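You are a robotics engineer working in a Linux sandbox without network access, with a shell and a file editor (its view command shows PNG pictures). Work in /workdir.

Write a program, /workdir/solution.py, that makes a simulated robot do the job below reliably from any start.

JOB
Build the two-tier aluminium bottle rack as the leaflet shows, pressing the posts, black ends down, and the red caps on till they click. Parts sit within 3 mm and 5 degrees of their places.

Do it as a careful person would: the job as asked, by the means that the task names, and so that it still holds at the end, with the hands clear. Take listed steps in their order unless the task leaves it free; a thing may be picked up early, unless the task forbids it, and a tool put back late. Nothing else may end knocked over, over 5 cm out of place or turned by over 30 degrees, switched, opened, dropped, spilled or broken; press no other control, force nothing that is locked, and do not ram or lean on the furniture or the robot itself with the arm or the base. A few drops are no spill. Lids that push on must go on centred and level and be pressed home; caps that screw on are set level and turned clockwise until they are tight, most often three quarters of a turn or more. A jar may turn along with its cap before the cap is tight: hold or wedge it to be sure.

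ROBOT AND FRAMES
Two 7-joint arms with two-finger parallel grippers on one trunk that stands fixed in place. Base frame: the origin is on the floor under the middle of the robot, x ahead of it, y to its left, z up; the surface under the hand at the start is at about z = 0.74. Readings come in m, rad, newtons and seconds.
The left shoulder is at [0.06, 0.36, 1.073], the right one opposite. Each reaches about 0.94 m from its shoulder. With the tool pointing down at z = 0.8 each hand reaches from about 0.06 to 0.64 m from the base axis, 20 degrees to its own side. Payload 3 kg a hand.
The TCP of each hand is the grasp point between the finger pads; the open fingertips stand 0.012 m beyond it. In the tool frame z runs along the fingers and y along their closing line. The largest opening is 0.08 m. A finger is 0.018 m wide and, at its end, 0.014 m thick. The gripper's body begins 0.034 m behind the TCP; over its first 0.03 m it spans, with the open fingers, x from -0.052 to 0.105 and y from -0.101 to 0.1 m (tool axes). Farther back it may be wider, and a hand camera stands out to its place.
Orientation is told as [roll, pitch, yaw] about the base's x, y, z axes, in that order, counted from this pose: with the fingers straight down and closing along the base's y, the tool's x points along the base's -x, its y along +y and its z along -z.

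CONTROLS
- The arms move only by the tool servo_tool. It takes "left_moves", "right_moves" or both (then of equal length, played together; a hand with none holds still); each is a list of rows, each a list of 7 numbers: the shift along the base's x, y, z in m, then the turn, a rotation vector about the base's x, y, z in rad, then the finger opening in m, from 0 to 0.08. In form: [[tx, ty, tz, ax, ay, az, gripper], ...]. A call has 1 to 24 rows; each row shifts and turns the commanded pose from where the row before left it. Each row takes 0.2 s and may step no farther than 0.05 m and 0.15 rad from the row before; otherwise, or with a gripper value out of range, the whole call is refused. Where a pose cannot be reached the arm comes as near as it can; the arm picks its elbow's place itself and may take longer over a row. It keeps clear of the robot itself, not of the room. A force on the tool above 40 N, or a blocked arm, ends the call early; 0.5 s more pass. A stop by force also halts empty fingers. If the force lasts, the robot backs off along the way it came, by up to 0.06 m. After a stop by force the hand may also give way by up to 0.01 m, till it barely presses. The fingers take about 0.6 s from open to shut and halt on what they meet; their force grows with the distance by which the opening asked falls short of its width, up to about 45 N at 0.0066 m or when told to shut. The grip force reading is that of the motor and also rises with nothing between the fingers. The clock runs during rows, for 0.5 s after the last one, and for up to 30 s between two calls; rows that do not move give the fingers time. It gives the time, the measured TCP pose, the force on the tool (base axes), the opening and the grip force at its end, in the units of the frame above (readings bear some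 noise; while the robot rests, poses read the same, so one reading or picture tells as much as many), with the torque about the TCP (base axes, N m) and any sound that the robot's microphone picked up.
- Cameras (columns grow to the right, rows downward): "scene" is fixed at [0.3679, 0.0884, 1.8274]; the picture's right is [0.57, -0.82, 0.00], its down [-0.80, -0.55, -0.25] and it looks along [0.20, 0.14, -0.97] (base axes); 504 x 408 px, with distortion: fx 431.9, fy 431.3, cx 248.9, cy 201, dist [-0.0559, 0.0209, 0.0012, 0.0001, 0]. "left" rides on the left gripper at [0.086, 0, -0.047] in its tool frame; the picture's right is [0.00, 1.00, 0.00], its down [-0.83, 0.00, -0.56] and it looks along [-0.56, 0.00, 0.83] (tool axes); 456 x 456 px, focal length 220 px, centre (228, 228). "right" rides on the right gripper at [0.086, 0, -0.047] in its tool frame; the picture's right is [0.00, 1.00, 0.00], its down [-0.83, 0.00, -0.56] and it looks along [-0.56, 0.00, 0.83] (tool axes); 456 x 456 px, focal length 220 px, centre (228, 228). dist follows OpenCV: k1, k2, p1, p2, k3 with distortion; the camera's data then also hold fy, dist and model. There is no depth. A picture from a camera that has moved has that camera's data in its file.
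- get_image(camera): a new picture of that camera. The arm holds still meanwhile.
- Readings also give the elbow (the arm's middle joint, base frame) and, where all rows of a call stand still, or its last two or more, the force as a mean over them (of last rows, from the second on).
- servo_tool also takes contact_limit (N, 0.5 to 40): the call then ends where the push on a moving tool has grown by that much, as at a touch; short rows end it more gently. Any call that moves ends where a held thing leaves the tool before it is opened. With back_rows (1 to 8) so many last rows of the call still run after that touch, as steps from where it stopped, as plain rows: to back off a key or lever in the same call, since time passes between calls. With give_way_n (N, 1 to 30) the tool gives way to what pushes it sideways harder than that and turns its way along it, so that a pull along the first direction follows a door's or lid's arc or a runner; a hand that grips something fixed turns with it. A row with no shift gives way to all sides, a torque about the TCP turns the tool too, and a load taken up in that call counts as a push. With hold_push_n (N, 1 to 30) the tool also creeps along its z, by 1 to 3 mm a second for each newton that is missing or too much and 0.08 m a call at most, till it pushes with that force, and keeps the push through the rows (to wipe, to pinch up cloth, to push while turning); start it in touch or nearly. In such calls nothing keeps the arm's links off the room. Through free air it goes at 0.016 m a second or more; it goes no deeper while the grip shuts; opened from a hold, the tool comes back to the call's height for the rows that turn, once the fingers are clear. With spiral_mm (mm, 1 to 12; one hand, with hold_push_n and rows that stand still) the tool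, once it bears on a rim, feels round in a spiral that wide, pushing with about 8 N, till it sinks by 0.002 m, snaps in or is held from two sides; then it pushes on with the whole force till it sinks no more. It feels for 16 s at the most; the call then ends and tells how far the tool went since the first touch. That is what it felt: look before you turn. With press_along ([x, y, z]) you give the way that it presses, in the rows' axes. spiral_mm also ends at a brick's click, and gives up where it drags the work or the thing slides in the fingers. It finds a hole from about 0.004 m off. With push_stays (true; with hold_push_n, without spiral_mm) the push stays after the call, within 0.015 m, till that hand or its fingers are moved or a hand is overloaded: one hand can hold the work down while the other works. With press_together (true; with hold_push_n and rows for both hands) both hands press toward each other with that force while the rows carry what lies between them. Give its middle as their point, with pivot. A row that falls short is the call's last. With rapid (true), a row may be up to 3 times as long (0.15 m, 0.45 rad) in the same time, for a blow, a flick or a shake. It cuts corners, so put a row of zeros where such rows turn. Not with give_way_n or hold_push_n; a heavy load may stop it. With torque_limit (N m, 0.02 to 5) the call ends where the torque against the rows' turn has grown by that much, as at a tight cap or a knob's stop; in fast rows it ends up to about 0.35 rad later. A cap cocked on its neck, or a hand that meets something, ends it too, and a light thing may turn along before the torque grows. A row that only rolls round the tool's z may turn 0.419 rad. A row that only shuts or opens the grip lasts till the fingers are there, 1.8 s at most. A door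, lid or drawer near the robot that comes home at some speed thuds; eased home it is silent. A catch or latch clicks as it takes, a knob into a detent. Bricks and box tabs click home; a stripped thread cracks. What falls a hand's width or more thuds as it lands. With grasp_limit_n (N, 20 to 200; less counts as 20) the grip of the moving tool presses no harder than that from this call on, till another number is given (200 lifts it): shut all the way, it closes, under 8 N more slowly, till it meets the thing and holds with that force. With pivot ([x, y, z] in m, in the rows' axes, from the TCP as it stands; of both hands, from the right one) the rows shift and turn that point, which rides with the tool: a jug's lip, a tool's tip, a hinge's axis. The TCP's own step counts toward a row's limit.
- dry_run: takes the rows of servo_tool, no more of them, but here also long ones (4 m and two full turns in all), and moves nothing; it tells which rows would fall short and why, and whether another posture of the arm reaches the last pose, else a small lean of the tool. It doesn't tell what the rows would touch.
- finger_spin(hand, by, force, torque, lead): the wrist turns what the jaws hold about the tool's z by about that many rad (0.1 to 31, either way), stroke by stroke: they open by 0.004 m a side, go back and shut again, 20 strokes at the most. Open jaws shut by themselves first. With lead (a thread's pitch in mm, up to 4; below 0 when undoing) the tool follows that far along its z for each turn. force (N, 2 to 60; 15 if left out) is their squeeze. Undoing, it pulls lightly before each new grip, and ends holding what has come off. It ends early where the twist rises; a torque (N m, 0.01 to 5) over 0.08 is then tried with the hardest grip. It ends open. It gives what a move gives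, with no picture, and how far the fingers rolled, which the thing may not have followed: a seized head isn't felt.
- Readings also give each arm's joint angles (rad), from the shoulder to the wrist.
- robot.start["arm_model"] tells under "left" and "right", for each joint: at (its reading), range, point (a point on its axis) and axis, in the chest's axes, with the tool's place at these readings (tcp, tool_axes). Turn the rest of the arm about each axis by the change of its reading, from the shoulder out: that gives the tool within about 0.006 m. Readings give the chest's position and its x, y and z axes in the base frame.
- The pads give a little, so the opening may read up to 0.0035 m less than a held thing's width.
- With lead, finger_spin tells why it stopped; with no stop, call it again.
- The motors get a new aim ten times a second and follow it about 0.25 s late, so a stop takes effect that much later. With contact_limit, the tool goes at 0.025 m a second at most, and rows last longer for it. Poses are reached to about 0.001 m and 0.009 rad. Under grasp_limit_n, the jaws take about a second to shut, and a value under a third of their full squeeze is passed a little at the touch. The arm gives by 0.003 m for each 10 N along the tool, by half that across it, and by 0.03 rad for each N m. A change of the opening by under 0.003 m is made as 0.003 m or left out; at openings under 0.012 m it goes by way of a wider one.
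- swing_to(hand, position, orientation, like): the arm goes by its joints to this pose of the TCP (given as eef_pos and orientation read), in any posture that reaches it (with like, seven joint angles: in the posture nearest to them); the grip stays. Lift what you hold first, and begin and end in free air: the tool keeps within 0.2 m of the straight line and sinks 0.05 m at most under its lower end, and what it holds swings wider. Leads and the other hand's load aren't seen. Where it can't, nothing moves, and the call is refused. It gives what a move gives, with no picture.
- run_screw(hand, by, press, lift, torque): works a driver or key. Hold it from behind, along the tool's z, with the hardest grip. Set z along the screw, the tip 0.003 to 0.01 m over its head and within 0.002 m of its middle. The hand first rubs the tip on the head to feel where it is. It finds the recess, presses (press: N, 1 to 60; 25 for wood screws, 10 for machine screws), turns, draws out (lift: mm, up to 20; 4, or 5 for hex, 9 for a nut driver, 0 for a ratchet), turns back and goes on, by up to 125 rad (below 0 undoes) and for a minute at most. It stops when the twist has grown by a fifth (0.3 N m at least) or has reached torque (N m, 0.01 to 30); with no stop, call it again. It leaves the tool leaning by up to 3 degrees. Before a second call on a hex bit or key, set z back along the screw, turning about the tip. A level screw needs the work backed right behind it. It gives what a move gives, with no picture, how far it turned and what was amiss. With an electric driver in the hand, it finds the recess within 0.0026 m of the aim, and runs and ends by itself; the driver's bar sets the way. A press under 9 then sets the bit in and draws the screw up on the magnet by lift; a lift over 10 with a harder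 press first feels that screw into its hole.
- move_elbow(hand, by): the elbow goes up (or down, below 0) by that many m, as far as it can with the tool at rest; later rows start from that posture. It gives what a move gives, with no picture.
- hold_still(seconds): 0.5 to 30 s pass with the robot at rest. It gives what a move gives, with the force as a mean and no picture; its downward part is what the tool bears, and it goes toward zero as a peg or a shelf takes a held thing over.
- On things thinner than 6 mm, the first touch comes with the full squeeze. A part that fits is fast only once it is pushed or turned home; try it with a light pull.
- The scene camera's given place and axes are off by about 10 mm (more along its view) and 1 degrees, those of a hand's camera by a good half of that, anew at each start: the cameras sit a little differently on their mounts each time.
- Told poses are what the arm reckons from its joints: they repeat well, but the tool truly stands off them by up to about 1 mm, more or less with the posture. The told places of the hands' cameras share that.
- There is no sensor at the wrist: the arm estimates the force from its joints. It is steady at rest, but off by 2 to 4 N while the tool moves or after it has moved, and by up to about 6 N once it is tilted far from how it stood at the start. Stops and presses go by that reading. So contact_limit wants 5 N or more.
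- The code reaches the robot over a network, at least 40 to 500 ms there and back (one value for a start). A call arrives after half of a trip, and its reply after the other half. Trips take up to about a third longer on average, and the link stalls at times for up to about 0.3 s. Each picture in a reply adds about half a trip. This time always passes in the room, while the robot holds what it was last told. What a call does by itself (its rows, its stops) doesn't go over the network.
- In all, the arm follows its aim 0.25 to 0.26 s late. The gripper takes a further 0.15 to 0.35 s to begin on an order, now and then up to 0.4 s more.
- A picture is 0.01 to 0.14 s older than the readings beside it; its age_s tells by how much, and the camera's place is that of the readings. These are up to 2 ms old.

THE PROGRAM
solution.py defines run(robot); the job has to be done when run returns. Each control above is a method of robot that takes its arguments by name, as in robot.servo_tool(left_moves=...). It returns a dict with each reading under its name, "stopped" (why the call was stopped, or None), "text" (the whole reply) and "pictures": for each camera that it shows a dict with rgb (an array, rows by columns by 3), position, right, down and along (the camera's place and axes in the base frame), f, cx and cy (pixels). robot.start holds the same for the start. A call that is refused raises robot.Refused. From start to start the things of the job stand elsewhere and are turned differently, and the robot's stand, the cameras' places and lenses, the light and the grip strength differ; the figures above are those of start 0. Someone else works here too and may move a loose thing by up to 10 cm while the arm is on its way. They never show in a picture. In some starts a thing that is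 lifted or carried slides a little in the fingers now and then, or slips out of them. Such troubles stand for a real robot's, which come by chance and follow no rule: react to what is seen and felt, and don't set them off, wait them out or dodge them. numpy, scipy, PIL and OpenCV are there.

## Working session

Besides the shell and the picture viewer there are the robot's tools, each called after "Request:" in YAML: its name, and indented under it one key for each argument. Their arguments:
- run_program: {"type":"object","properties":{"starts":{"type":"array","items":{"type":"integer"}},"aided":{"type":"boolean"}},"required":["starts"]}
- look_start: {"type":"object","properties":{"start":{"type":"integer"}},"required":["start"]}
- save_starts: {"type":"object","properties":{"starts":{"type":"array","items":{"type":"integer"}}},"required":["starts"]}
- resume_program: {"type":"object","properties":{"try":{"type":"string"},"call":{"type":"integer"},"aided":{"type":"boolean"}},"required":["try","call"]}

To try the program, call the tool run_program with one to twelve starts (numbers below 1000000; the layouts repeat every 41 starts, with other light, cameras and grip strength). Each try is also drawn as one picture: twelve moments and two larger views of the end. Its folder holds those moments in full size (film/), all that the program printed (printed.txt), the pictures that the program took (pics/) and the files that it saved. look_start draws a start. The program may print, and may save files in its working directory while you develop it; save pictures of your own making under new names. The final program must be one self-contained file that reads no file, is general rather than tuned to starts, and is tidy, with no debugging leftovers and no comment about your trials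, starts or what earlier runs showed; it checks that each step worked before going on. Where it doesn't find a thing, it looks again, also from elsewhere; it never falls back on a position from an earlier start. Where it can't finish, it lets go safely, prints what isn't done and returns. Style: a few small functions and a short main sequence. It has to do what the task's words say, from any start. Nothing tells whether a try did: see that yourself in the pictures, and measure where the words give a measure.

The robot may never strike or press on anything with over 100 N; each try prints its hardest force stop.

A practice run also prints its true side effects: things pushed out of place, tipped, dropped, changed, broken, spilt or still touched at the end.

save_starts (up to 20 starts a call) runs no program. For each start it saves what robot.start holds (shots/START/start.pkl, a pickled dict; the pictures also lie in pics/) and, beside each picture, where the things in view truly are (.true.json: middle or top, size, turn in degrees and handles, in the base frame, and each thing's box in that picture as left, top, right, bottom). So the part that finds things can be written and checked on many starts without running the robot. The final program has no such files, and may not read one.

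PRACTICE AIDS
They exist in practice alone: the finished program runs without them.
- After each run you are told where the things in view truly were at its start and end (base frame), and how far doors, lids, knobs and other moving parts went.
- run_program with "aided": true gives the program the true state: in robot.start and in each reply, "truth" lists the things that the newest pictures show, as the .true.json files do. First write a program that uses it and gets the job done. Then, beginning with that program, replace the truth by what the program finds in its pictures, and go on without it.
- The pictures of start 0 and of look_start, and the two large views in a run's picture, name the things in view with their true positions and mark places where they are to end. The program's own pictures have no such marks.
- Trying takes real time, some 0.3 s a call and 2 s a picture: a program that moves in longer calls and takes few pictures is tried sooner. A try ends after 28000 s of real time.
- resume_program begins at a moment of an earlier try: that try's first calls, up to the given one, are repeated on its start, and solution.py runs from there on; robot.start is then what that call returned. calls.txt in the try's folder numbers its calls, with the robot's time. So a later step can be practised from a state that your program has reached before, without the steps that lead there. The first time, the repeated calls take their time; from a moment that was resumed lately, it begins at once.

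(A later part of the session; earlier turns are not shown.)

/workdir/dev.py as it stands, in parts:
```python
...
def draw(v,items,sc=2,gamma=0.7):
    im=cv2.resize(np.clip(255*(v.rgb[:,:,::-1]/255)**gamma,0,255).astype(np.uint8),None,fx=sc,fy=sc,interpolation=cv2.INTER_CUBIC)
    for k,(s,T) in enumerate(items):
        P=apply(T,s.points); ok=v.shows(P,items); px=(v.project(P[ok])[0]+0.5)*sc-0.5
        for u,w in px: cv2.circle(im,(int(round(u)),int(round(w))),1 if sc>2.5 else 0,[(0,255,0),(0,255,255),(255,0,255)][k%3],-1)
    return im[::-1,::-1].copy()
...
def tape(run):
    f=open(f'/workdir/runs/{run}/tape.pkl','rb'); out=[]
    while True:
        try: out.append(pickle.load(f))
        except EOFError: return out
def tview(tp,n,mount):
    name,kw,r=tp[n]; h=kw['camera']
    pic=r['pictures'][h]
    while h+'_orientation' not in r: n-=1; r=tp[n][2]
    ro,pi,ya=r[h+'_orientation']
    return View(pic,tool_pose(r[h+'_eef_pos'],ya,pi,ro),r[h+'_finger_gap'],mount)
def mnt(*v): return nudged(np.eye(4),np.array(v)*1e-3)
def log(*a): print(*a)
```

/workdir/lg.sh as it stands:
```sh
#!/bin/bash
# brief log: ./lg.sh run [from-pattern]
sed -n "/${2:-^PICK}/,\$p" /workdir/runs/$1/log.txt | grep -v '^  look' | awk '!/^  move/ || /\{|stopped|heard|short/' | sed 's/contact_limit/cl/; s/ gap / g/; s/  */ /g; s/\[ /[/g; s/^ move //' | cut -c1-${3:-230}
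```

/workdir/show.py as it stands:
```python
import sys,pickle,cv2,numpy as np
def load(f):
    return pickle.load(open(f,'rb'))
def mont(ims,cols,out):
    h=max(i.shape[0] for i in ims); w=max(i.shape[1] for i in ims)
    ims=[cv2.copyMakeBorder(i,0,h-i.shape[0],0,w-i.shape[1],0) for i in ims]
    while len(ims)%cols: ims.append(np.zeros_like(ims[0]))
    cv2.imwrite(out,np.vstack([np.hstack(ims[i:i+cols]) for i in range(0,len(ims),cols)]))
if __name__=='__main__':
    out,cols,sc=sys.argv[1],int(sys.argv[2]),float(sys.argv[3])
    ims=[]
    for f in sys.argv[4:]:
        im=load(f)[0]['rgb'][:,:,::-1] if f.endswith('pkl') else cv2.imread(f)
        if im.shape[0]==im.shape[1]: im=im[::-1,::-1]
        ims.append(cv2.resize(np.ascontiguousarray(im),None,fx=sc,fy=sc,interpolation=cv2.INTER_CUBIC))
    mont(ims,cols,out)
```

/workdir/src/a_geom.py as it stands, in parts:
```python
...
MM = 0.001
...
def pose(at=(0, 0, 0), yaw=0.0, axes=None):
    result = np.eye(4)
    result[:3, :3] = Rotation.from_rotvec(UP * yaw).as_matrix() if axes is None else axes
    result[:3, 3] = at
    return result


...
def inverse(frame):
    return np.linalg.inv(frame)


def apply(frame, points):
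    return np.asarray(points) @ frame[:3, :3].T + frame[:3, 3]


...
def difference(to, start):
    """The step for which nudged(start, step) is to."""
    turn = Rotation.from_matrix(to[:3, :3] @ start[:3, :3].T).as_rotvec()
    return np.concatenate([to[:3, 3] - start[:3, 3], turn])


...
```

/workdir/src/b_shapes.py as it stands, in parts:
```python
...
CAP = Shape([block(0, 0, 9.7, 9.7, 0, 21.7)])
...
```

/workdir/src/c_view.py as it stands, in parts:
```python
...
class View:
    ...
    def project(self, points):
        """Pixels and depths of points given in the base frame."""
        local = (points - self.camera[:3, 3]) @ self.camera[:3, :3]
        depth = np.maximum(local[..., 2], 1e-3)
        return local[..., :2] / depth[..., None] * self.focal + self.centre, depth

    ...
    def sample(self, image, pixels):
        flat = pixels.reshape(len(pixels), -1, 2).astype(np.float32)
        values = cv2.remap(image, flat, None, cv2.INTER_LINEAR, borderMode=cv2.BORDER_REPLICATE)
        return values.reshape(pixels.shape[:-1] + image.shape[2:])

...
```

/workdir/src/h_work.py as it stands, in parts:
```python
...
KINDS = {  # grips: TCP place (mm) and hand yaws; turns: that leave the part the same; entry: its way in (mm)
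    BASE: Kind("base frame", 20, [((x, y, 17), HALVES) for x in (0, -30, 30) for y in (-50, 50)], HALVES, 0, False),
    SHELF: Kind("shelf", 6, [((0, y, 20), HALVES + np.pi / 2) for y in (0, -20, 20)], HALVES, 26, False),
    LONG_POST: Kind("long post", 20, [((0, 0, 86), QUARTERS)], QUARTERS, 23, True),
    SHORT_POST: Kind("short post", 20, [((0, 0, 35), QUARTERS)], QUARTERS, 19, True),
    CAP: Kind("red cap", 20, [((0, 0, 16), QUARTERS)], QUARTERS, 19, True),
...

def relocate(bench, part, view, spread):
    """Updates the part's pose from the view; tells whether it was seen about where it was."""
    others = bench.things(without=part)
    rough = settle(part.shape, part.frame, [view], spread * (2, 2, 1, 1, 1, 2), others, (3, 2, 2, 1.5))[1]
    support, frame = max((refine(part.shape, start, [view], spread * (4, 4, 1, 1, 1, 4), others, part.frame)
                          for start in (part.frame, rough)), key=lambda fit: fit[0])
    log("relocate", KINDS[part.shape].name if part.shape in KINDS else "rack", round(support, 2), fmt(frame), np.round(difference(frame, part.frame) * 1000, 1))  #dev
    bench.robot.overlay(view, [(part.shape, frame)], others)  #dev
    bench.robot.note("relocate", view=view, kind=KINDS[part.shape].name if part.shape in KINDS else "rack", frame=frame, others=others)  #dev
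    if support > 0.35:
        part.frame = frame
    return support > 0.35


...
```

```bash
cd /workdir && ./lg.sh 010_start0 '^PICK shelf' 175 | grep -v '^hold\|cl.: 12' | sed 's/ yaw [-0-9.]* tilt [0-9.]*//; s/relocate/R/' | head -190
```

```text
PICK shelf left [0. 0. 20.] 3.141592653589793 0.02
R shelf 0.86 [493.2 553. 752.9] [0.1 0.1 0.1 -3.9 1.1 0.2]
R rack 0.76 [386. 130.9 739.8] [0.1 0.5 0.1 0.6 -0.5 -0.3]
left [384.9 131.4 784. ] err [-0.1 0. 7.2 -1.2 -2.3 1.7] g0.0058 {'cl': 8} #69 t=142.3 F=[0.3, 0.5, 0.9] TOUCH
LEFT TO GO [-0.1 0. 1. -1.2 -2.3 1.7]
R rack 0.74 [385.5 130.5 740. ] [-0.5 -0.4 0.2 0.1 0.7 -0.4]
R shelf 0.81 [385.4 130.9 764.6] [-0.6 0.1 0.8 -0.9 -0.7 -0.3]
PLACED shelf [-0.2 0.4 0.6 -1. -1.4 0.1]
PICK long post right [0. 0. 86.] 4.71238898038469 0.034
R long post 0.74 [742.1 48.6 744. ] [-0.3 -0.5 -0.1 -0.1 0. -6. ]
R rack 0.77 [384.9 130.5 740.3] [-0.6 -0. 0.3 -0.2 -0.9 -0.7]
R rack 0.72 [385.2 130.5 740.5] [0.3 0. 0.2 -0.4 -0.9 1. ]
right [432.9 241.6 854.9] err [0.1 0.1 7.2 -0.4 1.6 -1.4] g0.0194 {'cl': 8} #87 t=178.7 F=[-0.1, -0.3, 0.1] TOUCH
LEFT TO GO [0.1 0.1 1. -0.4 1.6 -1.4]
right [432.8 241.7 853.5] err [0. 0.2 14.6 -0.4 -1.4 0.6] g0.0194 {'cl': 30} #88 t=182.9 F=[-4.7, -7.8, 24.3] heard: snap
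LEFT TO GO [0. 0.2 -0.4 -0.4 -1.4 0.6]
R rack 0.72 [385.3 130.4 740.1] [0. -0.1 -0.4 -0.5 -0.1 2.2]
R long post 0.92 [435.5 240.7 767.8] [0.3 0.3 0.2 -2.1 3.2 11.2]
PLACED long post [0.6 0.2 0.6 -1.7 3.4 9. ]
PICK long post right [0. 0. 86.] 4.71238898038469 0.034
R long post 0.77 [748. 3.5 744.3] [-0. -0.9 0.2 -0.2 -0.1 -2.6]
R rack 0.76 [385.8 130.5 740.5] [0.5 0.1 0.4 1.2 -0.9 6.1]
R rack 0.72 [385.7 130.5 740.1] [-0.1 0. -0.4 0.3 -0.8 0.6]
right [433.5 22.1 855.2] err [0.2 0.3 8.7 -4.5 1. 3.5] g0.0194 {'cl': 8} #107 t=217.3 F=[-1.8, -1.0, 1.5] TOUCH
LEFT TO GO [0.2 0.3 2.5 -4.5 1. 3.5]
right [433.6 22. 855.1] err [0.3 0.2 11. -1.5 1. 2.5] g0.0194 {'cl': 14} #108 t=219.9 F=[-2.3, -0.9, 1.1] TOUCH
LEFT TO GO [0.3 0.2 2.4 -1.5 1. 2.5]
right [433.7 21.8 854. ] err [0.4 0. 16.3 -1.5 1. 0.5] g0.0194 {'cl': 30} #109 t=223.7 F=[-2.1, -1.8, 1.7] heard: snap | TOUCH
LEFT TO GO [0.4 0. 1.3 -1.5 1. 0.5]
R rack 0.71 [385.5 131. 740.3] [-0.2 0.5 0.2 0.4 -1.2 -0.3]
R long post 0.88 [437.1 21. 767.5] [0.4 0.1 0.5 -0.2 10.1 -0.8]
PLACED long post [0.7 -0.3 0.3 -0.7 11.3 -0.5]
PICK long post right [0. 0. 86.] 4.71238898038469 0.034
R long post 0.82 [753.6 -41. 744.4] [-0.2 -0.8 0.2 -0.2 -0.2 8.9]
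R rack 0.8 [385. 130.5 740.8] [-0.5 -0.4 0.5 -1.9 1. -2.3]
R rack 0.8 [385.3 130.2 740.8] [0.3 -0.3 -0. -0.1 0.6 -0.7]
right [331.8 241.5 855.8] err [0.8 0.6 7.4 1. 3.4 -3.4] g0.0194 {'cl': 8} #127 t=256.4 F=[-3.4, -1.5, 1.0] TOUCH
LEFT TO GO [0.8 0.6 1.2 1. 3.4 -3.4]
right [332.2 241.7 854.7] err [1.2 0.8 15.1 7. 0.4 -3.4] g0.0194 {'cl': 30} #128 t=261.1 F=[-2.1, -3.3, 1.3] heard: snap | TOUCH
LEFT TO GO [1.2 0.8 0.1 7. 0.4 -3.4]
R rack 0.81 [385.3 130.7 740.6] [-0. 0.5 -0.1 -1.5 0.9 -1.2]
R long post 0.92 [335.4 240.7 767.8] [0.8 0.8 0.2 -1.1 6.2 -1.2]
PLACED long post [0.7 0.3 0.4 0.4 5.3 0.1]
PICK long post right [0. 0. 86.] 0.0 0.034
R long post 0.85 [759.7 -84.6 743.9] [0.2 0.2 -0.2 -0. 0.8 0.3]
R rack 0.8 [385.7 131. 740.3] [0.5 0.3 -0.4 2.5 -0. 1.7]
R rack 0.78 [385.7 130.9 740.7] [0. -0.1 0.5 1.8 -0.2 1.2]
right [335.8 21. 855.5] err [0.1 -0.2 8.2 -1. -1.4 -1.2] g0.0196 {'cl': 8} #146 t=293.8 F=[-1.8, -0.2, 1.6] TOUCH
LEFT TO GO [0.1 -0.2 2. -1. -1.4 -1.2]
right [336.4 21.6 855.5] err [0.7 0.4 10.6 -4. -0.5 -3.2] g0.0196 {'cl': 14} #147 t=296.2 F=[-1.6, -0.6, 3.2] TOUCH
LEFT TO GO [0.7 0.4 2. -4. -0.5 -3.2]
right [336.2 21.3 854.3] err [0.5 0.1 15.8 1. -1.4 1.8] g0.0196 {'cl': 30} #148 t=300.3 F=[-1.3, -0.7, 2.6] heard: snap | TOUCH
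LEFT TO GO [0.5 0.1 0.8 1. -1.4 1.8]
R rack 0.78 [385.1 130.9 740.4] [-0.7 -0.1 -0.4 0.2 -0.6 1.2]
R long post 0.94 [336.5 20.5 767.4] [-0. -0. 0.1 -2.5 9.4 -2.7]
PLACED long post [0.5 0.1 0.5 -2.7 10. -3.8]
PICK corner joint right [0. 0. 54.] 0.0 0.029
R corner joint 0.77 [638.9 22.4 744.1] [-0.1 0.1 -0.1 -0.2 -0.2 7.3]
R rack 0.75 [385.6 130.9 742. ] [0.5 0.1 1.7 -0.1 2.2 -1.6]
R rack 0.77 [385.7 130.8 741.9] [0.1 -0.1 -0.2 -0.9 0.8 0.3]
right [436. 22.1 902.8] err [0.1 -0.1 6.3 0.3 -1.3 -2.6] g0.0144 {'cl': 8} #166 t=333.4 F=[-2.5, -0.2, 1.1] TOUCH
LEFT TO GO [0.1 -0.1 0.1 0.3 -1.3 -2.6]
R rack 0.76 [386. 131.2 741.9] [0.3 0.4 0.1 0.7 0.4 -0.6]
R corner joint 0.75 [436. 21.3 848. ] [-0.5 0.4 -0.6 0. 2.3 -1.4]
PLACED corner joint [-0.7 0.1 -0.6 -0.6 1.9 -0.8]
PICK corner joint right [0. 0. 54.] 0.0 0.029
R corner joint 0.57 [646.8 -39.3 744.3] [0. -0. 0.1 -0.1 -0.2 -4.1]
R rack 0.82 [384.5 131.2 741.2] [-1.5 -0. -0.7 -0.5 2.8 -1. ]
R rack 0.8 [384.3 131. 742.1] [-0.2 -0.2 0.8 -0.4 2.1 -1.1]
right [432.2 242.4 902.8] err [0.8 0.5 5.3 -2.3 -2.4 0.5] g0.0144 {'cl': 8} #184 t=365.7 F=[-1.0, 0.0, 1.3] TOUCH
LEFT TO GO [0.8 0.5 -0.9 -2.3 -2.4 0.5]
R rack 0.81 [384.2 131.1 741.6] [-0.1 0.2 -0.4 -0.3 0.9 1.7]
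R corner joint 0.71 [434.5 241.4 847.8] [0.2 0.4 -1.2 -5. -2.6 5. ]
PLACED corner joint [0.4 0.2 -0.7 -4.7 -3.5 3.3]
PICK corner joint right [0. 0. 54.] 0.0 0.029
R corner joint 0.81 [655.1 -100.7 743.9] [0.4 0.1 -0.2 -0.2 -0.7 4.6]
R rack 0.75 [384.9 130.2 741.8] [0.7 -0.9 0.2 -1.1 -2.1 0.9]
R rack 0.74 [385.3 130.6 741.6] [0.4 0.4 -0.2 -0.1 -1.1 -0. ]
right [335.3 20.8 902.4] err [-0.4 0.2 6. 1.1 0.5 2.5] g0.0146 {'cl': 8} #202 t=397.3 F=[-2.7, -0.7, 0.8] TOUCH
LEFT TO GO [-0.4 0.2 -0.2 1.1 0.5 2.5]
R rack 0.74 [385. 130.6 741.6] [-0.3 -0. -0.1 -0.5 0.4 0.8]
R corner joint 0.71 [335.9 20.5 848.4] [-0.6 0.3 -0.4 1.2 -3.1 12.9]
PLACED corner joint [-0.4 0.3 -0.4 1.7 -3.5 12.1]
PICK corner joint right [0. 0. 54.] 0.0 0.029
R corner joint 0.79 [663.2 -161.9 743.7] [0.7 0.4 -0.5 -0.2 -1.2 7.8]
R rack 0.78 [384.1 130.7 742. ] [-0.9 0.1 0.4 -0.9 -0.6 -0.5]
R rack 0.78 [384.2 130.6 741.7] [0.1 -0.1 -0.3 -1.1 1.2 -1.1]
right [334.2 241.6 902.1] err [0.7 -0.1 6.1 2.1 2.4 -1.1] g0.0145 {'cl': 8} #220 t=430.1 F=[-1.4, -0.5, 1.0] TOUCH
LEFT TO GO [0.7 -0.1 -0.1 2.1 2.4 -1.1]
R rack 0.76 [384.1 130.5 741.7] [-0.1 -0.2 0. -1. 0.9 -0.5]
R corner joint 0.78 [334.7 240.5 847.5] [0.7 -0. -1.1 -0.5 -4.7 -1.5]
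PLACED corner joint [0.7 0. -1. 0.5 -5.7 -1. ]
PICK long rail right [25. 0. 15.5] 0.0 0.034
R long rail 0.93 [509.8 -71.6 744. ] [0. 0.3 -0.2 -1.4 -0.4 -1.4]
R rack 0.67 [385.1 130.3 742. ] [1.1 -0.1 0.3 1.7 -3. 1. ]
R rack 0.69 [385. 130.7 741.7] [-0.2 0.3 -0.2 1.5 0.5 -0.1]
right [434.6 104.8 887.4] err [0.1 0.2 5.5 9.9 2.3 -3. ] g0.0195 {'cl': 8} #238 t=461.6 F=[-2.4, -0.2, 2.1] TOUCH
LEFT TO GO [0.1 0.2 -0.7 9.9 2.3 -3. ]
R rack 0.69 [385.1 130.5 742. ] [0.1 -0.2 0.2 0.5 -1. -1.3]
R long rail 0.85 [435.1 131.3 867.9] [-0.1 0.3 -0.8 2.7 -5. 1.6]
PLACED long rail [-0.1 0.6 -1. 2.2 -4.1 3. ]
PICK long rail right [25. 0. 15.5] 0.0 0.034
R long rail 0.91 [562.4 -63.7 744. ] [5.9 2.2 -0.3 -1.1 -0.4 -4.8]
R rack 0.68 [385. 130.5 741.7] [-0.1 -0. -0.3 -0. 0.6 1. ]
R rack 0.68 [384.8 130.2 742.1] [-0.2 -0.2 0.4 -1.5 0.7 0.3]
right [334.5 104.7 883.4] err [-0. 0.2 5.4 7.9 -4.7 -1.8] g0.0195 {'cl': 8} #256 t=492.2 F=[-2.5, 0.1, 0.9] TOUCH
LEFT TO GO [-0. 0.2 -0.8 7.9 -4.7 -1.8]
R rack 0.67 [384.6 130. 742.1] [-0.2 -0.2 -0.1 -0.5 -0.2 1. ]
R long rail 0.84 [335.3 130.4 867.4] [0.1 0.4 -1.9 8.3 -0.7 2. ]
PLACED long rail [0.4 0.7 -1.8 8.8 -0.5 1. ]
PICK short rail right [0. 0. 15.5] 3.141592653589793 0.034
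R short rail 0.89 [602.1 1.5 744. ] [6.7 2. -0.2 -0.6 -0.3 4.5]
R rack 0.75 [384.6 130.8 741.7] [-0. 0.8 -0.4 2.6 1.7 -0.7]
R rack 0.72 [385. 131.2 741.6] [0.4 0.4 -0. 1.8 0.2 0.5]
right [383.2 21.4 884.1] err [0.2 -0.1 6.2 0.6 -10.7 -1.4] g0.0192 {'cl': 8} #275 t=525.1 F=[-4.0, 0.3, 2.1] TOUCH
LEFT TO GO [0.2 -0.1 -0. 0.6 -10.7 -1.4]
R rack 0.74 [384.9 131.1 741.8] [-0.1 -0.1 0.1 -0.6 -0.8 -0.2]
R short rail 0.85 [386.1 20.9 868. ] [-0.3 0.1 -0.3 -2.8 4.6 1.3]
PLACED short rail [-0. 0.1 -0.5 -2.2 5.4 1.5]
PICK short rail right [0. 0. 15.5] 3.141592653589793 0.034
R short rail 0.95 [617. -117.4 744. ] [6.3 2.1 -0.2 0. -0.1 0.1]
R rack 0.79 [384.2 130.8 741.8] [-0.7 -0.3 0.1 -3.4 1.8 -0.3]
R rack 0.76 [384.6 130.4 741.8] [0.4 -0.4 -0. -2.2 -1.8 -1. ]
right [382.1 242.6 883.9] err [0. -0.2 4.7 2.3 -5.6 -4.5] g0.0192 {'cl': 8} #294 t=559.5 F=[-3.4, -1.0, -0.3] TOUCH
LEFT TO GO [0. -0.2 -1.5 2.3 -5.6 -4.5]
R rack 0.77 [384.5 130.4 741.6] [-0.1 0. -0.2 -0.7 0.9 1.1]
R short rail 0.9 [383.9 241.4 868.2] [-0.5 0.6 -0.2 -1.3 -3. 4. ]
PLACED short rail [-0.4 0.5 0.1 -0.6 -3.9 2.9]
PICK shelf left [0. 0. 20.] 3.141592653589793 0.02
R shelf 0.77 [728.6 573.2 758.7] [-0.2 0.7 -1.7 -3.1 13.2 2.7]
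R rack 0.69 [384.8 131.2 741.7] [0.3 0.8 0.1 2.2 -2.3 -2.2]
left [384.4 130.9 908.4] err [0.9 -0.9 6.6 2.8 -0.9 0.7] g0.0058 {'cl': 8} #313 t=599.4 F=[-0.5, 0.9, 1.1] TOUCH
LEFT TO GO [0.9 -0.9 0.4 2.8 -0.9 0.7]
R rack 0.76 [384.9 131.2 741.4] [0.2 -0.1 -0.2 0.9 -1.9 -0. ]
R shelf 0.86 [385.8 130.9 888.8] [0.7 -0.6 0.1 0.6 -2.5 0.6]
PLACED shelf [0.8 -0.4 0.4 -0.3 -0.5 0.6]
PICK red cap right [0. 0. 16.] 0.0 0.034
R red cap 0.62 [538.9 -198.6 744.2] [-4.4 1. -0. 0.2 -0. -60.2]
R rack 0.72 [385. 130.4 742.8] [0.1 -0.7 1.4 0.8 1. 1.8]
R rack 0.73 [385. 130.4 742.7] [-0. -0. -0.1 0.6 1.9 -0.2]
right [321.3 20.4 926.6] err [0.6 0.4 21.2 5.2 -1.6 -0.6] g0.0195 {'cl': 8} #332 t=633.4 F=[-2.3, 0.8, 0.1] TOUCH
LEFT TO GO [0.6 0.4 15. 5.2 -1.6 -0.6]
right [321.4 20.8 913.1] err [0.7 0.8 10.1 3.1 5.3 -2.7] g0.0195 {'cl': 14} #333 t=638.3 F=[-2.4, -2.1, 2.1] TOUCH
LEFT TO GO [0.7 0.8 1.5 3.1 5.3 -2.7]
right [321.4 21. 911.5] err [0.7 1. 14.9 3.2 -1.7 -1.7] g0.0195 {'cl': 30} #334 t=642.0 F=[-1.1, -1.1, 1.1] heard: snap | TOUCH
LEFT TO GO [0.7 1. -0.1 3.2 -1.7 -1.7]
R rack 0.75 [384.7 130.5 742.6] [-0.3 0.1 -0.1 -1.5 -0.5 -0.8]
R red cap 0.95 [336.3 20.5 892.4] [0.1 0.5 -0.3 -1.6 5. 44. ]
PLACED red cap [0.6 0.2 -0.4 -0.2 5.6 44.7]
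PICK red cap right [0. 0. 16.] 0.0 0.034
R red cap 0.85 [611.1 -184.8 744. ] [8.3 7.3 -0.2 -0.2 -0.1 6.9]
R rack 0.76 [384.5 130.9 742.5] [-0.2 0.4 -0.1 -0. -0.1 2.4]
R rack 0.72 [384.4 130.6 741.8] [-0. -0.3 -0.7 -0.7 2.6 -1.3]
right [334.7 242.5 927.7] err [-0.5 1.1 24.7 -0.2 2.8 -2. ] g0.0196 {'cl': 8} #351 t=671.1 F=[-2.8, -0.5, 1.8] TOUCH
LEFT TO GO [-0.5 1.1 18.5 -0.2 2.8 -2. ]
right [335. 242.6 927.5] err [-0.1 1. 23. 6.8 5.4 -0.9] g0.0196 {'cl': 14} #352 t=673.7 F=[-2.9, -0.6, 2.2] TOUCH
LEFT TO GO [-0.2 1.2 18.3 6.7 5.8 -1.2]
R rack 0.72 [384.6 130.6 741.7] [0.2 0. -0.1 -0.5 1.3 -1.2]
right [335.1 242. 927.6] err [-0.1 0.1 24.8 4. 1.8 1.9] g0.0196 {'cl': 8} #357 t=681.0 F=[-2.1, 1.8, 1.4] TOUCH
LEFT TO GO [-0.1 0.1 18.6 4. 1.8 1.9]
right [334.8 241.6 926.2] err [-0.4 -0.3 21.9 2.5 -0.4 3.6] g0.0196 {'cl': 14} #358 t=683.7 F=[-2.8, -0.9, -0.1] TOUCH
LEFT TO GO [-0.4 -0.3 17.2 3. -0.2 3.9]
right [337. 241.3 912.7] err [2.2 -0.3 -13.5 6. -9. -26.1] g0.0196 {'hold_push_n': 12, 'spiral_mm': 4, 'press_along': [0, 0, -1]} #359 t=702.0 F=[-4.0, 9.9, 
right [336.6 243. 911.7] err [1.4 1.1 17.7 8.1 -18.2 -12.1] g0.0196 {'cl': 30} #360 t=706.4 F=[-2.2, 0.9, 2.1] heard: snap | TOUCH
LEFT TO GO [1.4 1.1 2.7 8.1 -18.2 -12.1]
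R rack 0.76 [382.7 130.7 741.6] [-2. 0.1 -0.1 0.2 0.8 -40.4]
R red cap 0.84 [337.3 242.3 892.1] [2.3 1.6 0.3 3. 4.3 -18.7]
PLACED red cap [-0.4 -0.4 0.4 2.9 3.4 21.7]
PICK short post right [0. 0. 35.] 4.71238898038469 0.034
R short post 0.84 [772.3 -124.6 744.4] [7.1 4.9 0.3 0.5 -0.2 -6.6]
R rack 0.72 [383.3 130.9 742.2] [0.6 0.1 0.6 0.4 -1.2 -4.5]
R rack 0.73 [383.3 130.9 742.8] [0. -0. 0.7 0.7 -0.5 3.5]
right [426.9 20.8 929.3] err [0.2 0.7 7.4 -2.8 -2.7 -0.4] g0.0194 {'cl': 8} #377 t=739.8 F=[-2.1, -1.3, 1.8] TOUCH
LEFT TO GO [0.2 0.7 1.2 -2.8 -2.7 -0.4]
right [427.4 20.2 927.9] err [0.7 0.1 14.8 0.4 0.2 -1.4] g0.0194 {'cl': 30} #378 t=743.8 F=[-2.0, 0.3, 1.5] heard: snap | TOUCH
LEFT TO GO [0.7 0.1 -0.2 0.4 0.2 -1.4]
R rack 0.73 [382.5 131.5 742.8] [-0.8 0.6 -0. 1. 0.1 3.5]
R short post 0.92 [430.1 19.5 892.2] [-0.1 0.3 -0.4 4.8 1. 1.7]
PLACED short post [0.3 -0.3 -0.3 3.9 0.9 -1.9]
PICK short post right [0. 0. 35.] 0.0 0.034
R short post 0.79 [777.8 -168.4 744. ] [6.9 5.8 -0.1 -0.6 0.3 -5.5]
R rack 0.75 [382.6 130.9 741.7] [0.1 -0.6 -1.1 0.2 -1. -1.9]
R rack 0.73 [382.9 130.8 742.1] [0.3 -0. 0.3 0.2 0.1 0.3]
right [436.3 240.1 928.2] err [-0.5 0.5 7.4 -2. -3.5 -2.2] g0.0197 {'cl': 8} #396 t=777.0 F=[-1.2, -1.4, 1.0] TOUCH
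LEFT TO GO [-0.5 0.5 1.2 -2. -3.5 -2.2]
right [437.1 240.1 927. ] err [0.3 0.5 15. 3.1 -1.7 2.7] g0.0197 {'cl': 30} #397 t=781.3 F=[-4.9, -6.6, 28.4] heard: snap
LEFT TO GO [0.3 0.5 0. 3.1 -1.7 2.7]
R rack 0.74 [382.4 130.7 742.2] [-0.6 -0.1 0.1 -0.3 -0.2 -2.9]
R short post 0.89 [438.1 239.6 891.5] [0.7 0.7 -0.4 -1.7 4.1 -0.1]
PLACED short post [1. 0.9 -0.5 -1.4 4.2 2.7]
```

```bash
cd /workdir && grep -A14 -m1 '^PICK long rail' runs/010_start0/log.txt | cut -c1-190; tail -n 7 runs/010_start0/log.txt | cut -c1-190; grep '#359' runs/010_start0/log.txt | cut -c150-700; ls runs/010_start0/o2[23]*.jpg runs/010_start0/o40*.jpg | tr '\n' ' '; python3 - <<'E'
import cv2,numpy as np,glob
from show import mont
fs=[sorted(glob.glob('runs/010_start0/o22[4-9].jpg'))[0], sorted(glob.glob('runs/010_start0/o40*.jpg'))[-1]]
print(fs)
mont([cv2.resize(np.ascontiguousarray(cv2.imread(f)[::-1,::-1][100:750]),None,fx=.75,fy=.75,interpolation=cv2.INTER_AREA) for f in fs],2,'v/m.png')
E
```

```text
PICK long rail right [25.   0.  15.5] yaw 180.0 tilt 0.0 0.0 0.034
  move right [513.1 -97.3 942.4] yaw 97.6 tilt 0.5 err [ 0.1 -0.6 -0.4  9.1 -1.5  6.2] gap 0.0335  #224 t=438.2 F=[-2.4, 0.8, -1.1] 
  move right [512.8 -96.7 803.8] yaw 97.3 tilt 0.1 err [-0.2 -0.  -1.  -0.9 -2.8  0.2] gap 0.0335  #225 t=439.9 F=[-3.1, -1.0, 1.0] 
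  look #226 right
relocate long rail 0.93 [509.8 -71.6 744. ] yaw -82.8 tilt 0.1 [ 0.   0.3 -0.2 -1.4 -0.4 -1.4]
  move right [512.7 -96.3 789.8] yaw 97.4 tilt 0.2 err [-0.3  0.1  0.2 -0.4 -2.5  3.6] gap 0.0335  #227 t=441.8 F=[-1.7, -0.6, 0.6] 
  move right [513.2 -97.3 763.4] yaw 97.3 tilt 0.3 err [ 0.2 -0.9  3.8 -3.2  3.2  1.6] gap 0.0339 {'contact_limit': 12} #228 t=444.1 F=[-5.4, -1.5, 9.1] 
  move right [513.6 -96.  763.3] yaw 97.0 tilt 0.4 err [ 0.6  0.6  2.8  3.3  5.1 -3.8] gap 0.0195  #229 t=445.8 F=[-4.4, -1.4, 10.1] 
  move right [512.7 -97.2 783.9] yaw 97.0 tilt 0.2 err [-0.5 -0.7 -2.3  0.8  1.6 -2.9] gap 0.0195  #230 t=447.4 F=[-2.4, -0.9, -0.4] 
  move right [512.3 -97.5 949.2] yaw 97.0 tilt 0.3 err [-0.8 -0.8 -1.7  2.6  1.4 -2.1] gap 0.0195  #231 t=449.3 F=[-2.1, -0.7, -0.6] 
  move right [435.7 106.1 949.5] yaw 90.2 tilt 0.4 err [ 0.1 -0.4 -1.4 -0.1 -3.5  0.8] gap 0.0195  #232 t=451.4 F=[-1.7, 0.6, -0.3] 
  move right [435.4 105.9 947.3] yaw 90.3 tilt 0.4 err [-0.2 -0.6 -0.4  1.9 -3.5  2.8] gap 0.0195  #233 t=452.6 F=[-1.7, -0.3, -0.1] 
  look #234 right
hold 0.79 [-2.3 -1.4  0.1 -3.4 -5.7 12.3]
hold 0.79 [-2.4 -1.4  0.1 -3.5 -7.  12.4]
PLACED short post [ 1.   0.9 -0.5 -1.4  4.2  2.7]
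PICK guard rail right [30.  0. 30.] yaw 180.0 tilt 0.0 0.0 0.034
  move right [436.  239.3 968.2] yaw -1.8 tilt 0.6 err [ 0.  -0.1 -0.2  1.  -0.  -0. ] gap 0.0347  #401 t=788.5 F=[-2.1, 0.2, 0.0] 
  move right [709.6 -99.  968.5] yaw 97.5 tilt 0.4 err [ 0.7 -0.1  0.1  1.   6.5  4.2] gap 0.0347  #402 t=792.4 F=[-2.8, 0.1, 0.7] 
  move right [710.  -99.5 818.4] yaw 97.4 tilt 0.3 err [ 1.1 -0.6 -0.7 -0.8  4.2  2.2] gap 0.0347  #403 t=794.2 F=[-3.5, -0.1, 0.8] 
  look #404 right
relocate guard rail 0.33 [704.2 -73.4 744.1] yaw -83.2 tilt 0.0 [-0.8 -4.3 -0.1  0.1 -0.  -7.4]
ong': [0, 0, -1]} #359 t=702.0 F=[-4.0, 9.9, 7.6] the right tool went since the first touch: [0.0025, -0.0006, 0.0004]
runs/010_start0/o223.jpg runs/010_start0/o226.jpg runs/010_start0/o234.jpg runs/010_start0/o236.jpg runs/010_start0/o400.jpg runs/010_start0/o404.jpg ['runs/010_start0/o226.jpg', 'runs/010_start0/o404.jpg']
```

View /workdir/v/m.png

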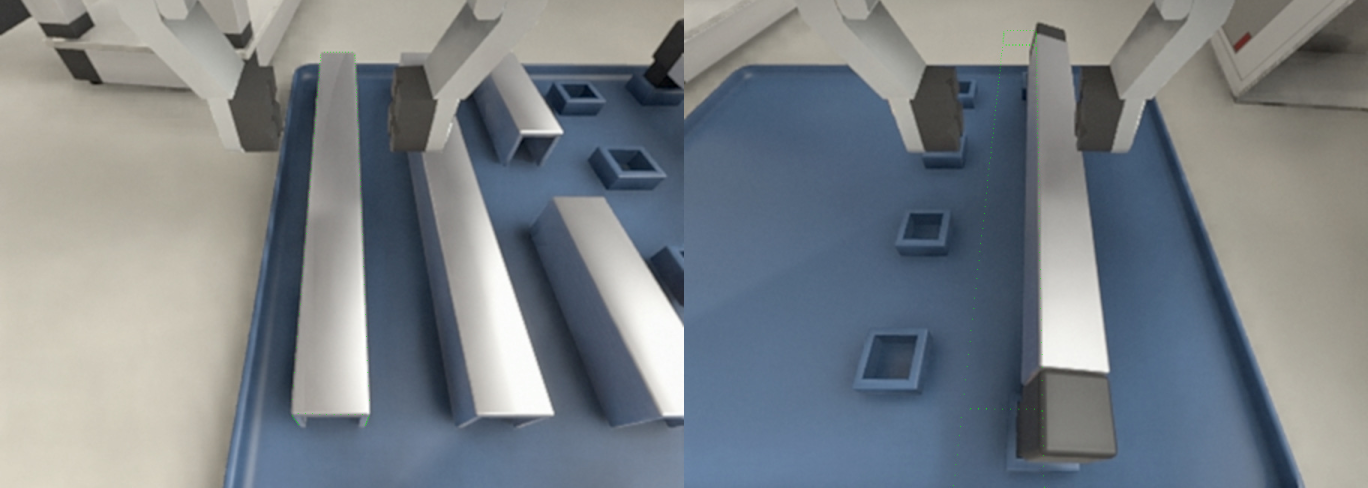

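```bash
cd /workdir && cat >> dev.py <<'E'
def notes(run):
    f=open(f'/workdir/runs/{run}/notes.pkl','rb'); out=[]
    while True:
        try: out.append(pickle.load(f))
        except EOFError: return out
def nview(tp,n,camera):
    v=tview(tp,n,np.eye(4)); v.camera=camera; return v
BYNAME={k.name:s for s,k in KINDS.items()}
E
cat > t4.py <<'E'
from dev import *
import subprocess; print(subprocess.getoutput('grep mount runs/010_start0/log.txt'))
tp=tape('010_start0'); N=notes('010_start0')
for w,n,k in N:
    if w=='seated':
        true=inverse(k['tool'])@k['goal']; e=difference(k['in_hand'],true)
        print(k['kind'],'in_hand',k['in_hand'][:3,3]*1000,'est-true',e*1000)
tray=pose((0.7051,-0.0692,0.7442),np.radians(-82.8))
v=tview(tp,9,mnt(-2,-1.2,-4,.9,-.5,.5))
# rectify at z=8 above floor
xs=np.arange(-160,160,.5); ys=np.arange(-245,105,.5)
ims=[]
for n in (7,9):
    v=tview(tp,n,mnt(-2,-1.2,-4,.9,-.5,.5))
    G=np.stack([*np.meshgrid(xs,ys[::-1]),np.full((len(ys),len(xs)),8.)],-1)*MM
    im=v.sample(v.rgb,v.project(apply(tray,G))[0]); im=np.clip(255*(im[:,:,::-1]/255)**.7,0,255).astype(np.uint8).copy()
    blue=(im[...,0].astype(int)-im[...,2])>25
    print(n,'x',xs[np.flatnonzero(blue[250:600].mean(0)>.2)[[0,-1]]],'y',ys[::-1][np.flatnonzero(blue[:,80:560].mean(1)>.2)[[0,-1]]])
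    ims.append(im)
mont(ims,2,'v/m.png')
E
python3 t4.py; grep -A60 '^PICK red cap' runs/010_start0/log.txt | grep '^hold\|PICK'
```

```text
mount [-2.1 -1.1 -4.   0.8 -0.  -0.7] [705.  -69.1 744.2] yaw -82.7 tilt 0.0 
mount [-0.9 -1.7 -7.1  8.8 11.8  7. ] [676.7 232.8 739.7] yaw 161.6 tilt 0.1 
shelf in_hand [-0.97 -0.55 19.15] est-true [ 0.05  0.02 -1.04  1.15 -2.26 -1.69]
long post in_hand [ 6.34 -1.02 86.04] est-true [-0.12  0.21  0.4   0.3  -1.42 -0.6 ]
long post in_hand [-3.27 -1.04 85.67] est-true [-0.36 -0.13 -1.28  1.5   1.   -0.5 ]
long post in_hand [-2.66 -0.53 86.98] est-true [-1.13  1.44 -0.09 -7.01  0.38  3.43]
long post in_hand [-0.5  -1.27 86.16] est-true [-0.62  0.16 -0.82 -1.   -1.43 -1.78]
corner joint in_hand [ 1.56  2.13 54.05] est-true [ 0.14  0.04 -0.07  0.36  1.35  2.58]
corner joint in_hand [-3.01 -0.25 54.68] est-true [-0.9   0.4   0.86  2.31 -2.41 -0.49]
corner joint in_hand [ 1.5  -0.08 53.87] est-true [-0.3   0.39  0.22 -0.57 -1.15 -2.46]
corner joint in_hand [ 0.49 -0.39 53.64] est-true [-0.53  0.02  0.16 -2.1   2.45  1.15]
long rail in_hand [-26.55  -1.17  19.19] est-true [-0.37 -0.09  0.4  -2.17 -9.92  2.91]
long rail in_hand [-25.7   -0.86  14.71] est-true [-0.35 -0.07  0.64  4.75 -7.9   1.86]
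short rail in_hand [-3.67 -0.81 15.75] est-true [ -0.34  -0.08  -0.02  -0.43 -10.7    1.33]
short rail in_hand [-2.47 -1.96 16.92] est-true [-0.11 -0.14  1.49 -2.28 -5.66  4.49]
shelf in_hand [-1.54 -0.23 19.31] est-true [-0.91 -0.81 -0.41 -2.82 -0.88 -0.73]
red cap in_hand [-15.07  -0.08  19.12] est-true [-0.7   1.05  0.08 -3.11 -1.68  1.72]
red cap in_hand [-0.15 -1.1  17.21] est-true [ -1.7    1.29  -2.7   -8.17 -18.17  12.08]
short post in_hand [-3.37 -0.82 35.47] est-true [-0.71  0.17  0.19 -0.34  0.19  1.37]
short post in_hand [-0.79 -0.95 35.05] est-true [-0.38  0.62 -0.04 -3.1  -1.53 -2.77]
7 x [-134.  131.] y [  66. -220.]
9 x [-133.  132.] y [-105.  -222.5]
PICK red cap right [ 0.  0. 16.] yaw 90.0 tilt 0.0 0.0 0.034
hold 0.5 [-10.   -1.3  -1.1   1.   -6.3  -1.1]
hold 0.54 [-13.1  -1.   -0.6   1.1  11.3  -0.1]
hold 0.62 [-15.2  -0.8   0.3   1.4  29.2  -1.2]
hold 0.7 [-1.5 -0.2 -0.3  1.1 -7.4 -0.8]
hold 0.7 [ -1.3  -0.3  -0.3   0.9 -15.3  -0.6]
hold 0.67 [ -1.4  -1.3  -0.2   2.  -15.8  -0.5]
PICK red cap right [ 0.  0. 16.] yaw 90.0 tilt 0.0 0.0 0.034
hold 0.66 [-2.6 -1.   0.2  1.6 -3.1 -0.8]
hold 0.71 [-3.1 -1.1  0.   2.5 49.6 -1.3]
hold 0.8 [  0.4  -1.4  -2.7   1.1 -16.6  -0.3]
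hold 0.7 [ 0.6  0.2  0.2  0.7  2.9 -0.4]
hold 0.65 [ 0.4  0.1  0.4  1.2 14.1 -0.8]
hold 0.7 [-1.7  0.2  2.2  1.3 70.  -0.4]
hold 0.67 [-0.5 -0.3 -0.1  1.3  0.3 -0.8]
hold 0.63 [-0.5 -0.2  0.5  0.7 43.7 -1. ]
hold 0.68 [-1.6 -0.2  1.4  1.4 67.4 -0.9]
PICK short post right [ 0.  0. 35.] yaw 180.0 tilt 0.0 4.71238898038469 0.034
hold 0.88 [-3.7 -0.4  0.2  2.   2.8 -1.1]
```

View /workdir/v/m.png

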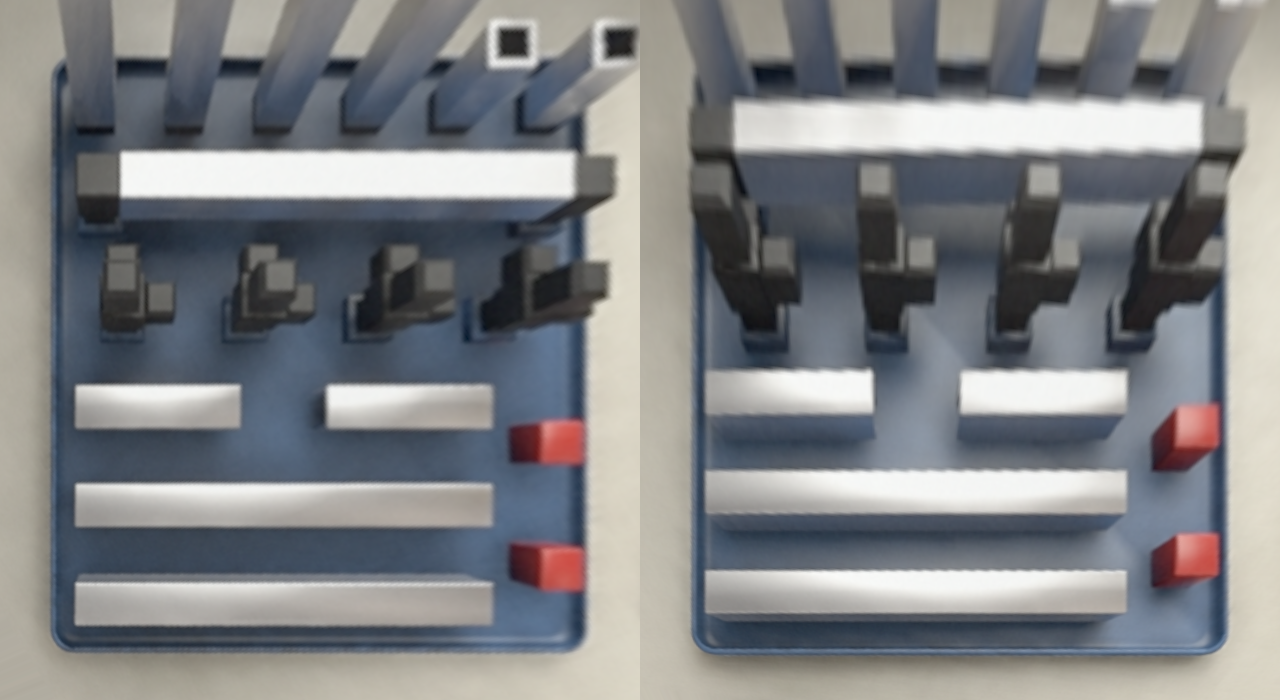

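```bash
cd /workdir && grep -A22 -m1 '^PICK long post' runs/010_start0/log.txt | cut -c1-150; python3 - <<'E'
from dev import *
N=notes('010_start0')
last=None
for w,n,k in N:
    if w=='hold' and n-(last or 0)>6:
        tp=globals().get('tp') or tape('010_start0')
        v=tview(tp,n,np.eye(4)); ih=inverse(v.tool)@k['frame']
        print(n,k['kind'],ih[:3,3]*1000,'up',ih[:3,2]*1000)
    if w=='hold': last=n
E
```

```text
PICK long post right [ 0.  0. 86.] yaw 180.0 tilt 5.7 4.71238898038469 0.034
  move left [ 279.6  619.5 1011.3] yaw -0.1 tilt 0.2 err [-0.4 -0.5  1.3 -4.   0.  -2. ] gap 0.0178  #73 t=150.3 F=[0.3, 0.1, -0.9] 
  move right [742.5  49.4 875.8] yaw 97.4 tilt 5.8 err [ 0.1  0.4 -0.3 -0.   6.3  2.9] gap 0.0339  #74 t=155.7 F=[-1.0, -1.0, 0.0] 
  look #75 right
relocate long post 0.74 [742.1  48.6 744. ] yaw -83.1 tilt 0.0 [-0.3 -0.5 -0.1 -0.1  0.  -6. ]
  move right [742.   49.1 860. ] yaw 96.9 tilt 5.8 err [-0.2  0.5 -0.   0.5  3.3 -0.4] gap 0.0339  #76 t=157.7 F=[-2.0, -0.9, 0.2] 
  move right [742.1  49.1 829.4] yaw 96.9 tilt 5.8 err [-0.1  0.5 -0.6  0.5  3.3 -0.4] gap 0.0339 {'contact_limit': 12} #77 t=159.8 F=[-2.2, -1.0, -0.
  move right [742.2  49.1 829.6] yaw 96.9 tilt 5.8 err [ 0.   0.4 -0.3  0.4  2.5 -0.3] gap 0.0194  #78 t=161.4 F=[-2.5, -0.7, -0.5] 
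  move right [742.7  48.4 854.6] yaw 96.9 tilt 5.8 err [ 0.5 -0.4 -0.2  0.3  1.9 -0.2] gap 0.0194  #79 t=163.1 F=[-1.6, 0.9, -1.2] 
  move right [742.3  48.8 948.6] yaw 96.9 tilt 5.7 err [-0.   0.1 -1.  -2.   3.1  0. ] gap 0.0194  #80 t=164.7 F=[-2.6, -0.5, -1.0] 
  move right [436.3 239.9 949.3] yaw 0.4 tilt 5.9 err [ 0.2 -0.4 -0.3 -0.4 -2.6  7.9] gap 0.0194  #81 t=168.7 F=[-1.4, -1.2, 0.0] 
  move right [435.2 240.5 916.7] yaw 0.0 tilt 5.9 err [-0.9  0.2  1.   2.5 -2.6  1.2] gap 0.0194  #82 t=169.8 F=[-1.8, -0.5, -0.3] 
  look #83 right
hold 0.92 [-2.  -0.9  0.9 -3.5 -5.1  1.6]
hold 0.92 [-2.3 -0.9  1.  -3.3 -2.8  1.3]
hold 0.93 [-2.5 -0.9  1.1 -3.2 -0.6  1.2]
relocate rack 0.77 [384.9 130.5 740.3] yaw -90.0 tilt 0.1 [-0.6 -0.   0.3 -0.2 -0.9 -0.7]
  move right [432.8 241.6 885.6] yaw 0.0 tilt 5.5 err [-0.6  0.5  0.9  1.4  0.2  0.1] gap 0.0194  #84 t=172.0 F=[-1.5, -0.5, 0.4] 
  look #85 right
hold 0.92 [-0.8 -0.2  0.1  0.2  4.5  0.3]
hold 0.92 [-0.9 -0.2  0.1  0.3  5.8  0.2]
hold 0.92 [-0.9 -0.2  0.1  0.3  6.1  0.2]
relocate rack 0.72 [385.2 130.5 740.5] yaw -90.0 tilt 0.1 [ 0.3  0.   0.2 -0.4 -0.9  1. ]
64 shelf [ 0.53 -0.3  19.91] up [  11.79    0.22 -999.93]
83 long post [ 6.72 -0.8  85.99] up [ -95.67   -0.39 -995.41]
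103 long post [-2.78 -0.98 85.49] up [    2.06    -0.28 -1000.  ]
123 long post [-2.49 -0.66 86.83] up [  -1.7    -4.   -999.99]
142 long post [-0.57 -0.85 85.89] up [   -1.44     1.44 -1000.  ]
162 corner joint [ 1.01  1.86 54.01] up [ -15.27  -11.51 -999.82]
180 corner joint [-2.57 -0.17 54.7 ] up [   0.48   -9.08 -999.96]
198 corner joint [ 1.68 -0.1  53.9 ] up [ -13.25  -10.99 -999.85]
216 corner joint [ 0.84 -0.16 53.89] up [ -13.21  -10.34 -999.86]
234 long rail [-27.08  -1.03  19.26] up [    2.35     2.09 -1000.  ]
252 long rail [-25.7   -1.12  15.14] up [  11.49   -2.26 -999.93]
271 short rail [-3.48 -0.87 15.89] up [   8.08   -0.47 -999.97]
290 short rail [-2.93 -0.92 16.05] up [   6.29    0.34 -999.98]
308 shelf [-2.12 -1.44 19.24] up [  -4.6     0.9  -999.99]
328 red cap [-13.42   0.14  19.5 ] up [ -29.88   -2.91 -999.55]
347 red cap [-0.3  -0.94 17.12] up [  17.91   -5.93 -999.82]
373 short post [-3.36 -0.75 35.05] up [  -4.11    1.58 -999.99]
392 short post [-1.13 -0.95 34.79] up [   2.44    6.36 -999.98]
```

```bash
cd /workdir && python3 - <<'E'
from dev import *
tp=tape('010_start0'); N=notes('010_start0')
ims=[]
for w,n,k in N:
    if w in('hold','relocate') and k['kind']=='red cap' and n in range(339,350) or (w=='relocate' and k['kind']=='red cap' and n>360):
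        v=nview(tp,n,k['camera']); c=v.project(apply(k['frame'],[0,0,.011]))[0]; c=(455-c)*4
        ims.append(draw(v,[(CAP,k['frame'])],4)[int(c[1])-200:int(c[1])+200,int(c[0])-160:int(c[0])+160]); print(w,n)
mont(ims,4,'v/m.png')
E
```

```text
relocate 340
hold 347
hold 349
relocate 363
```

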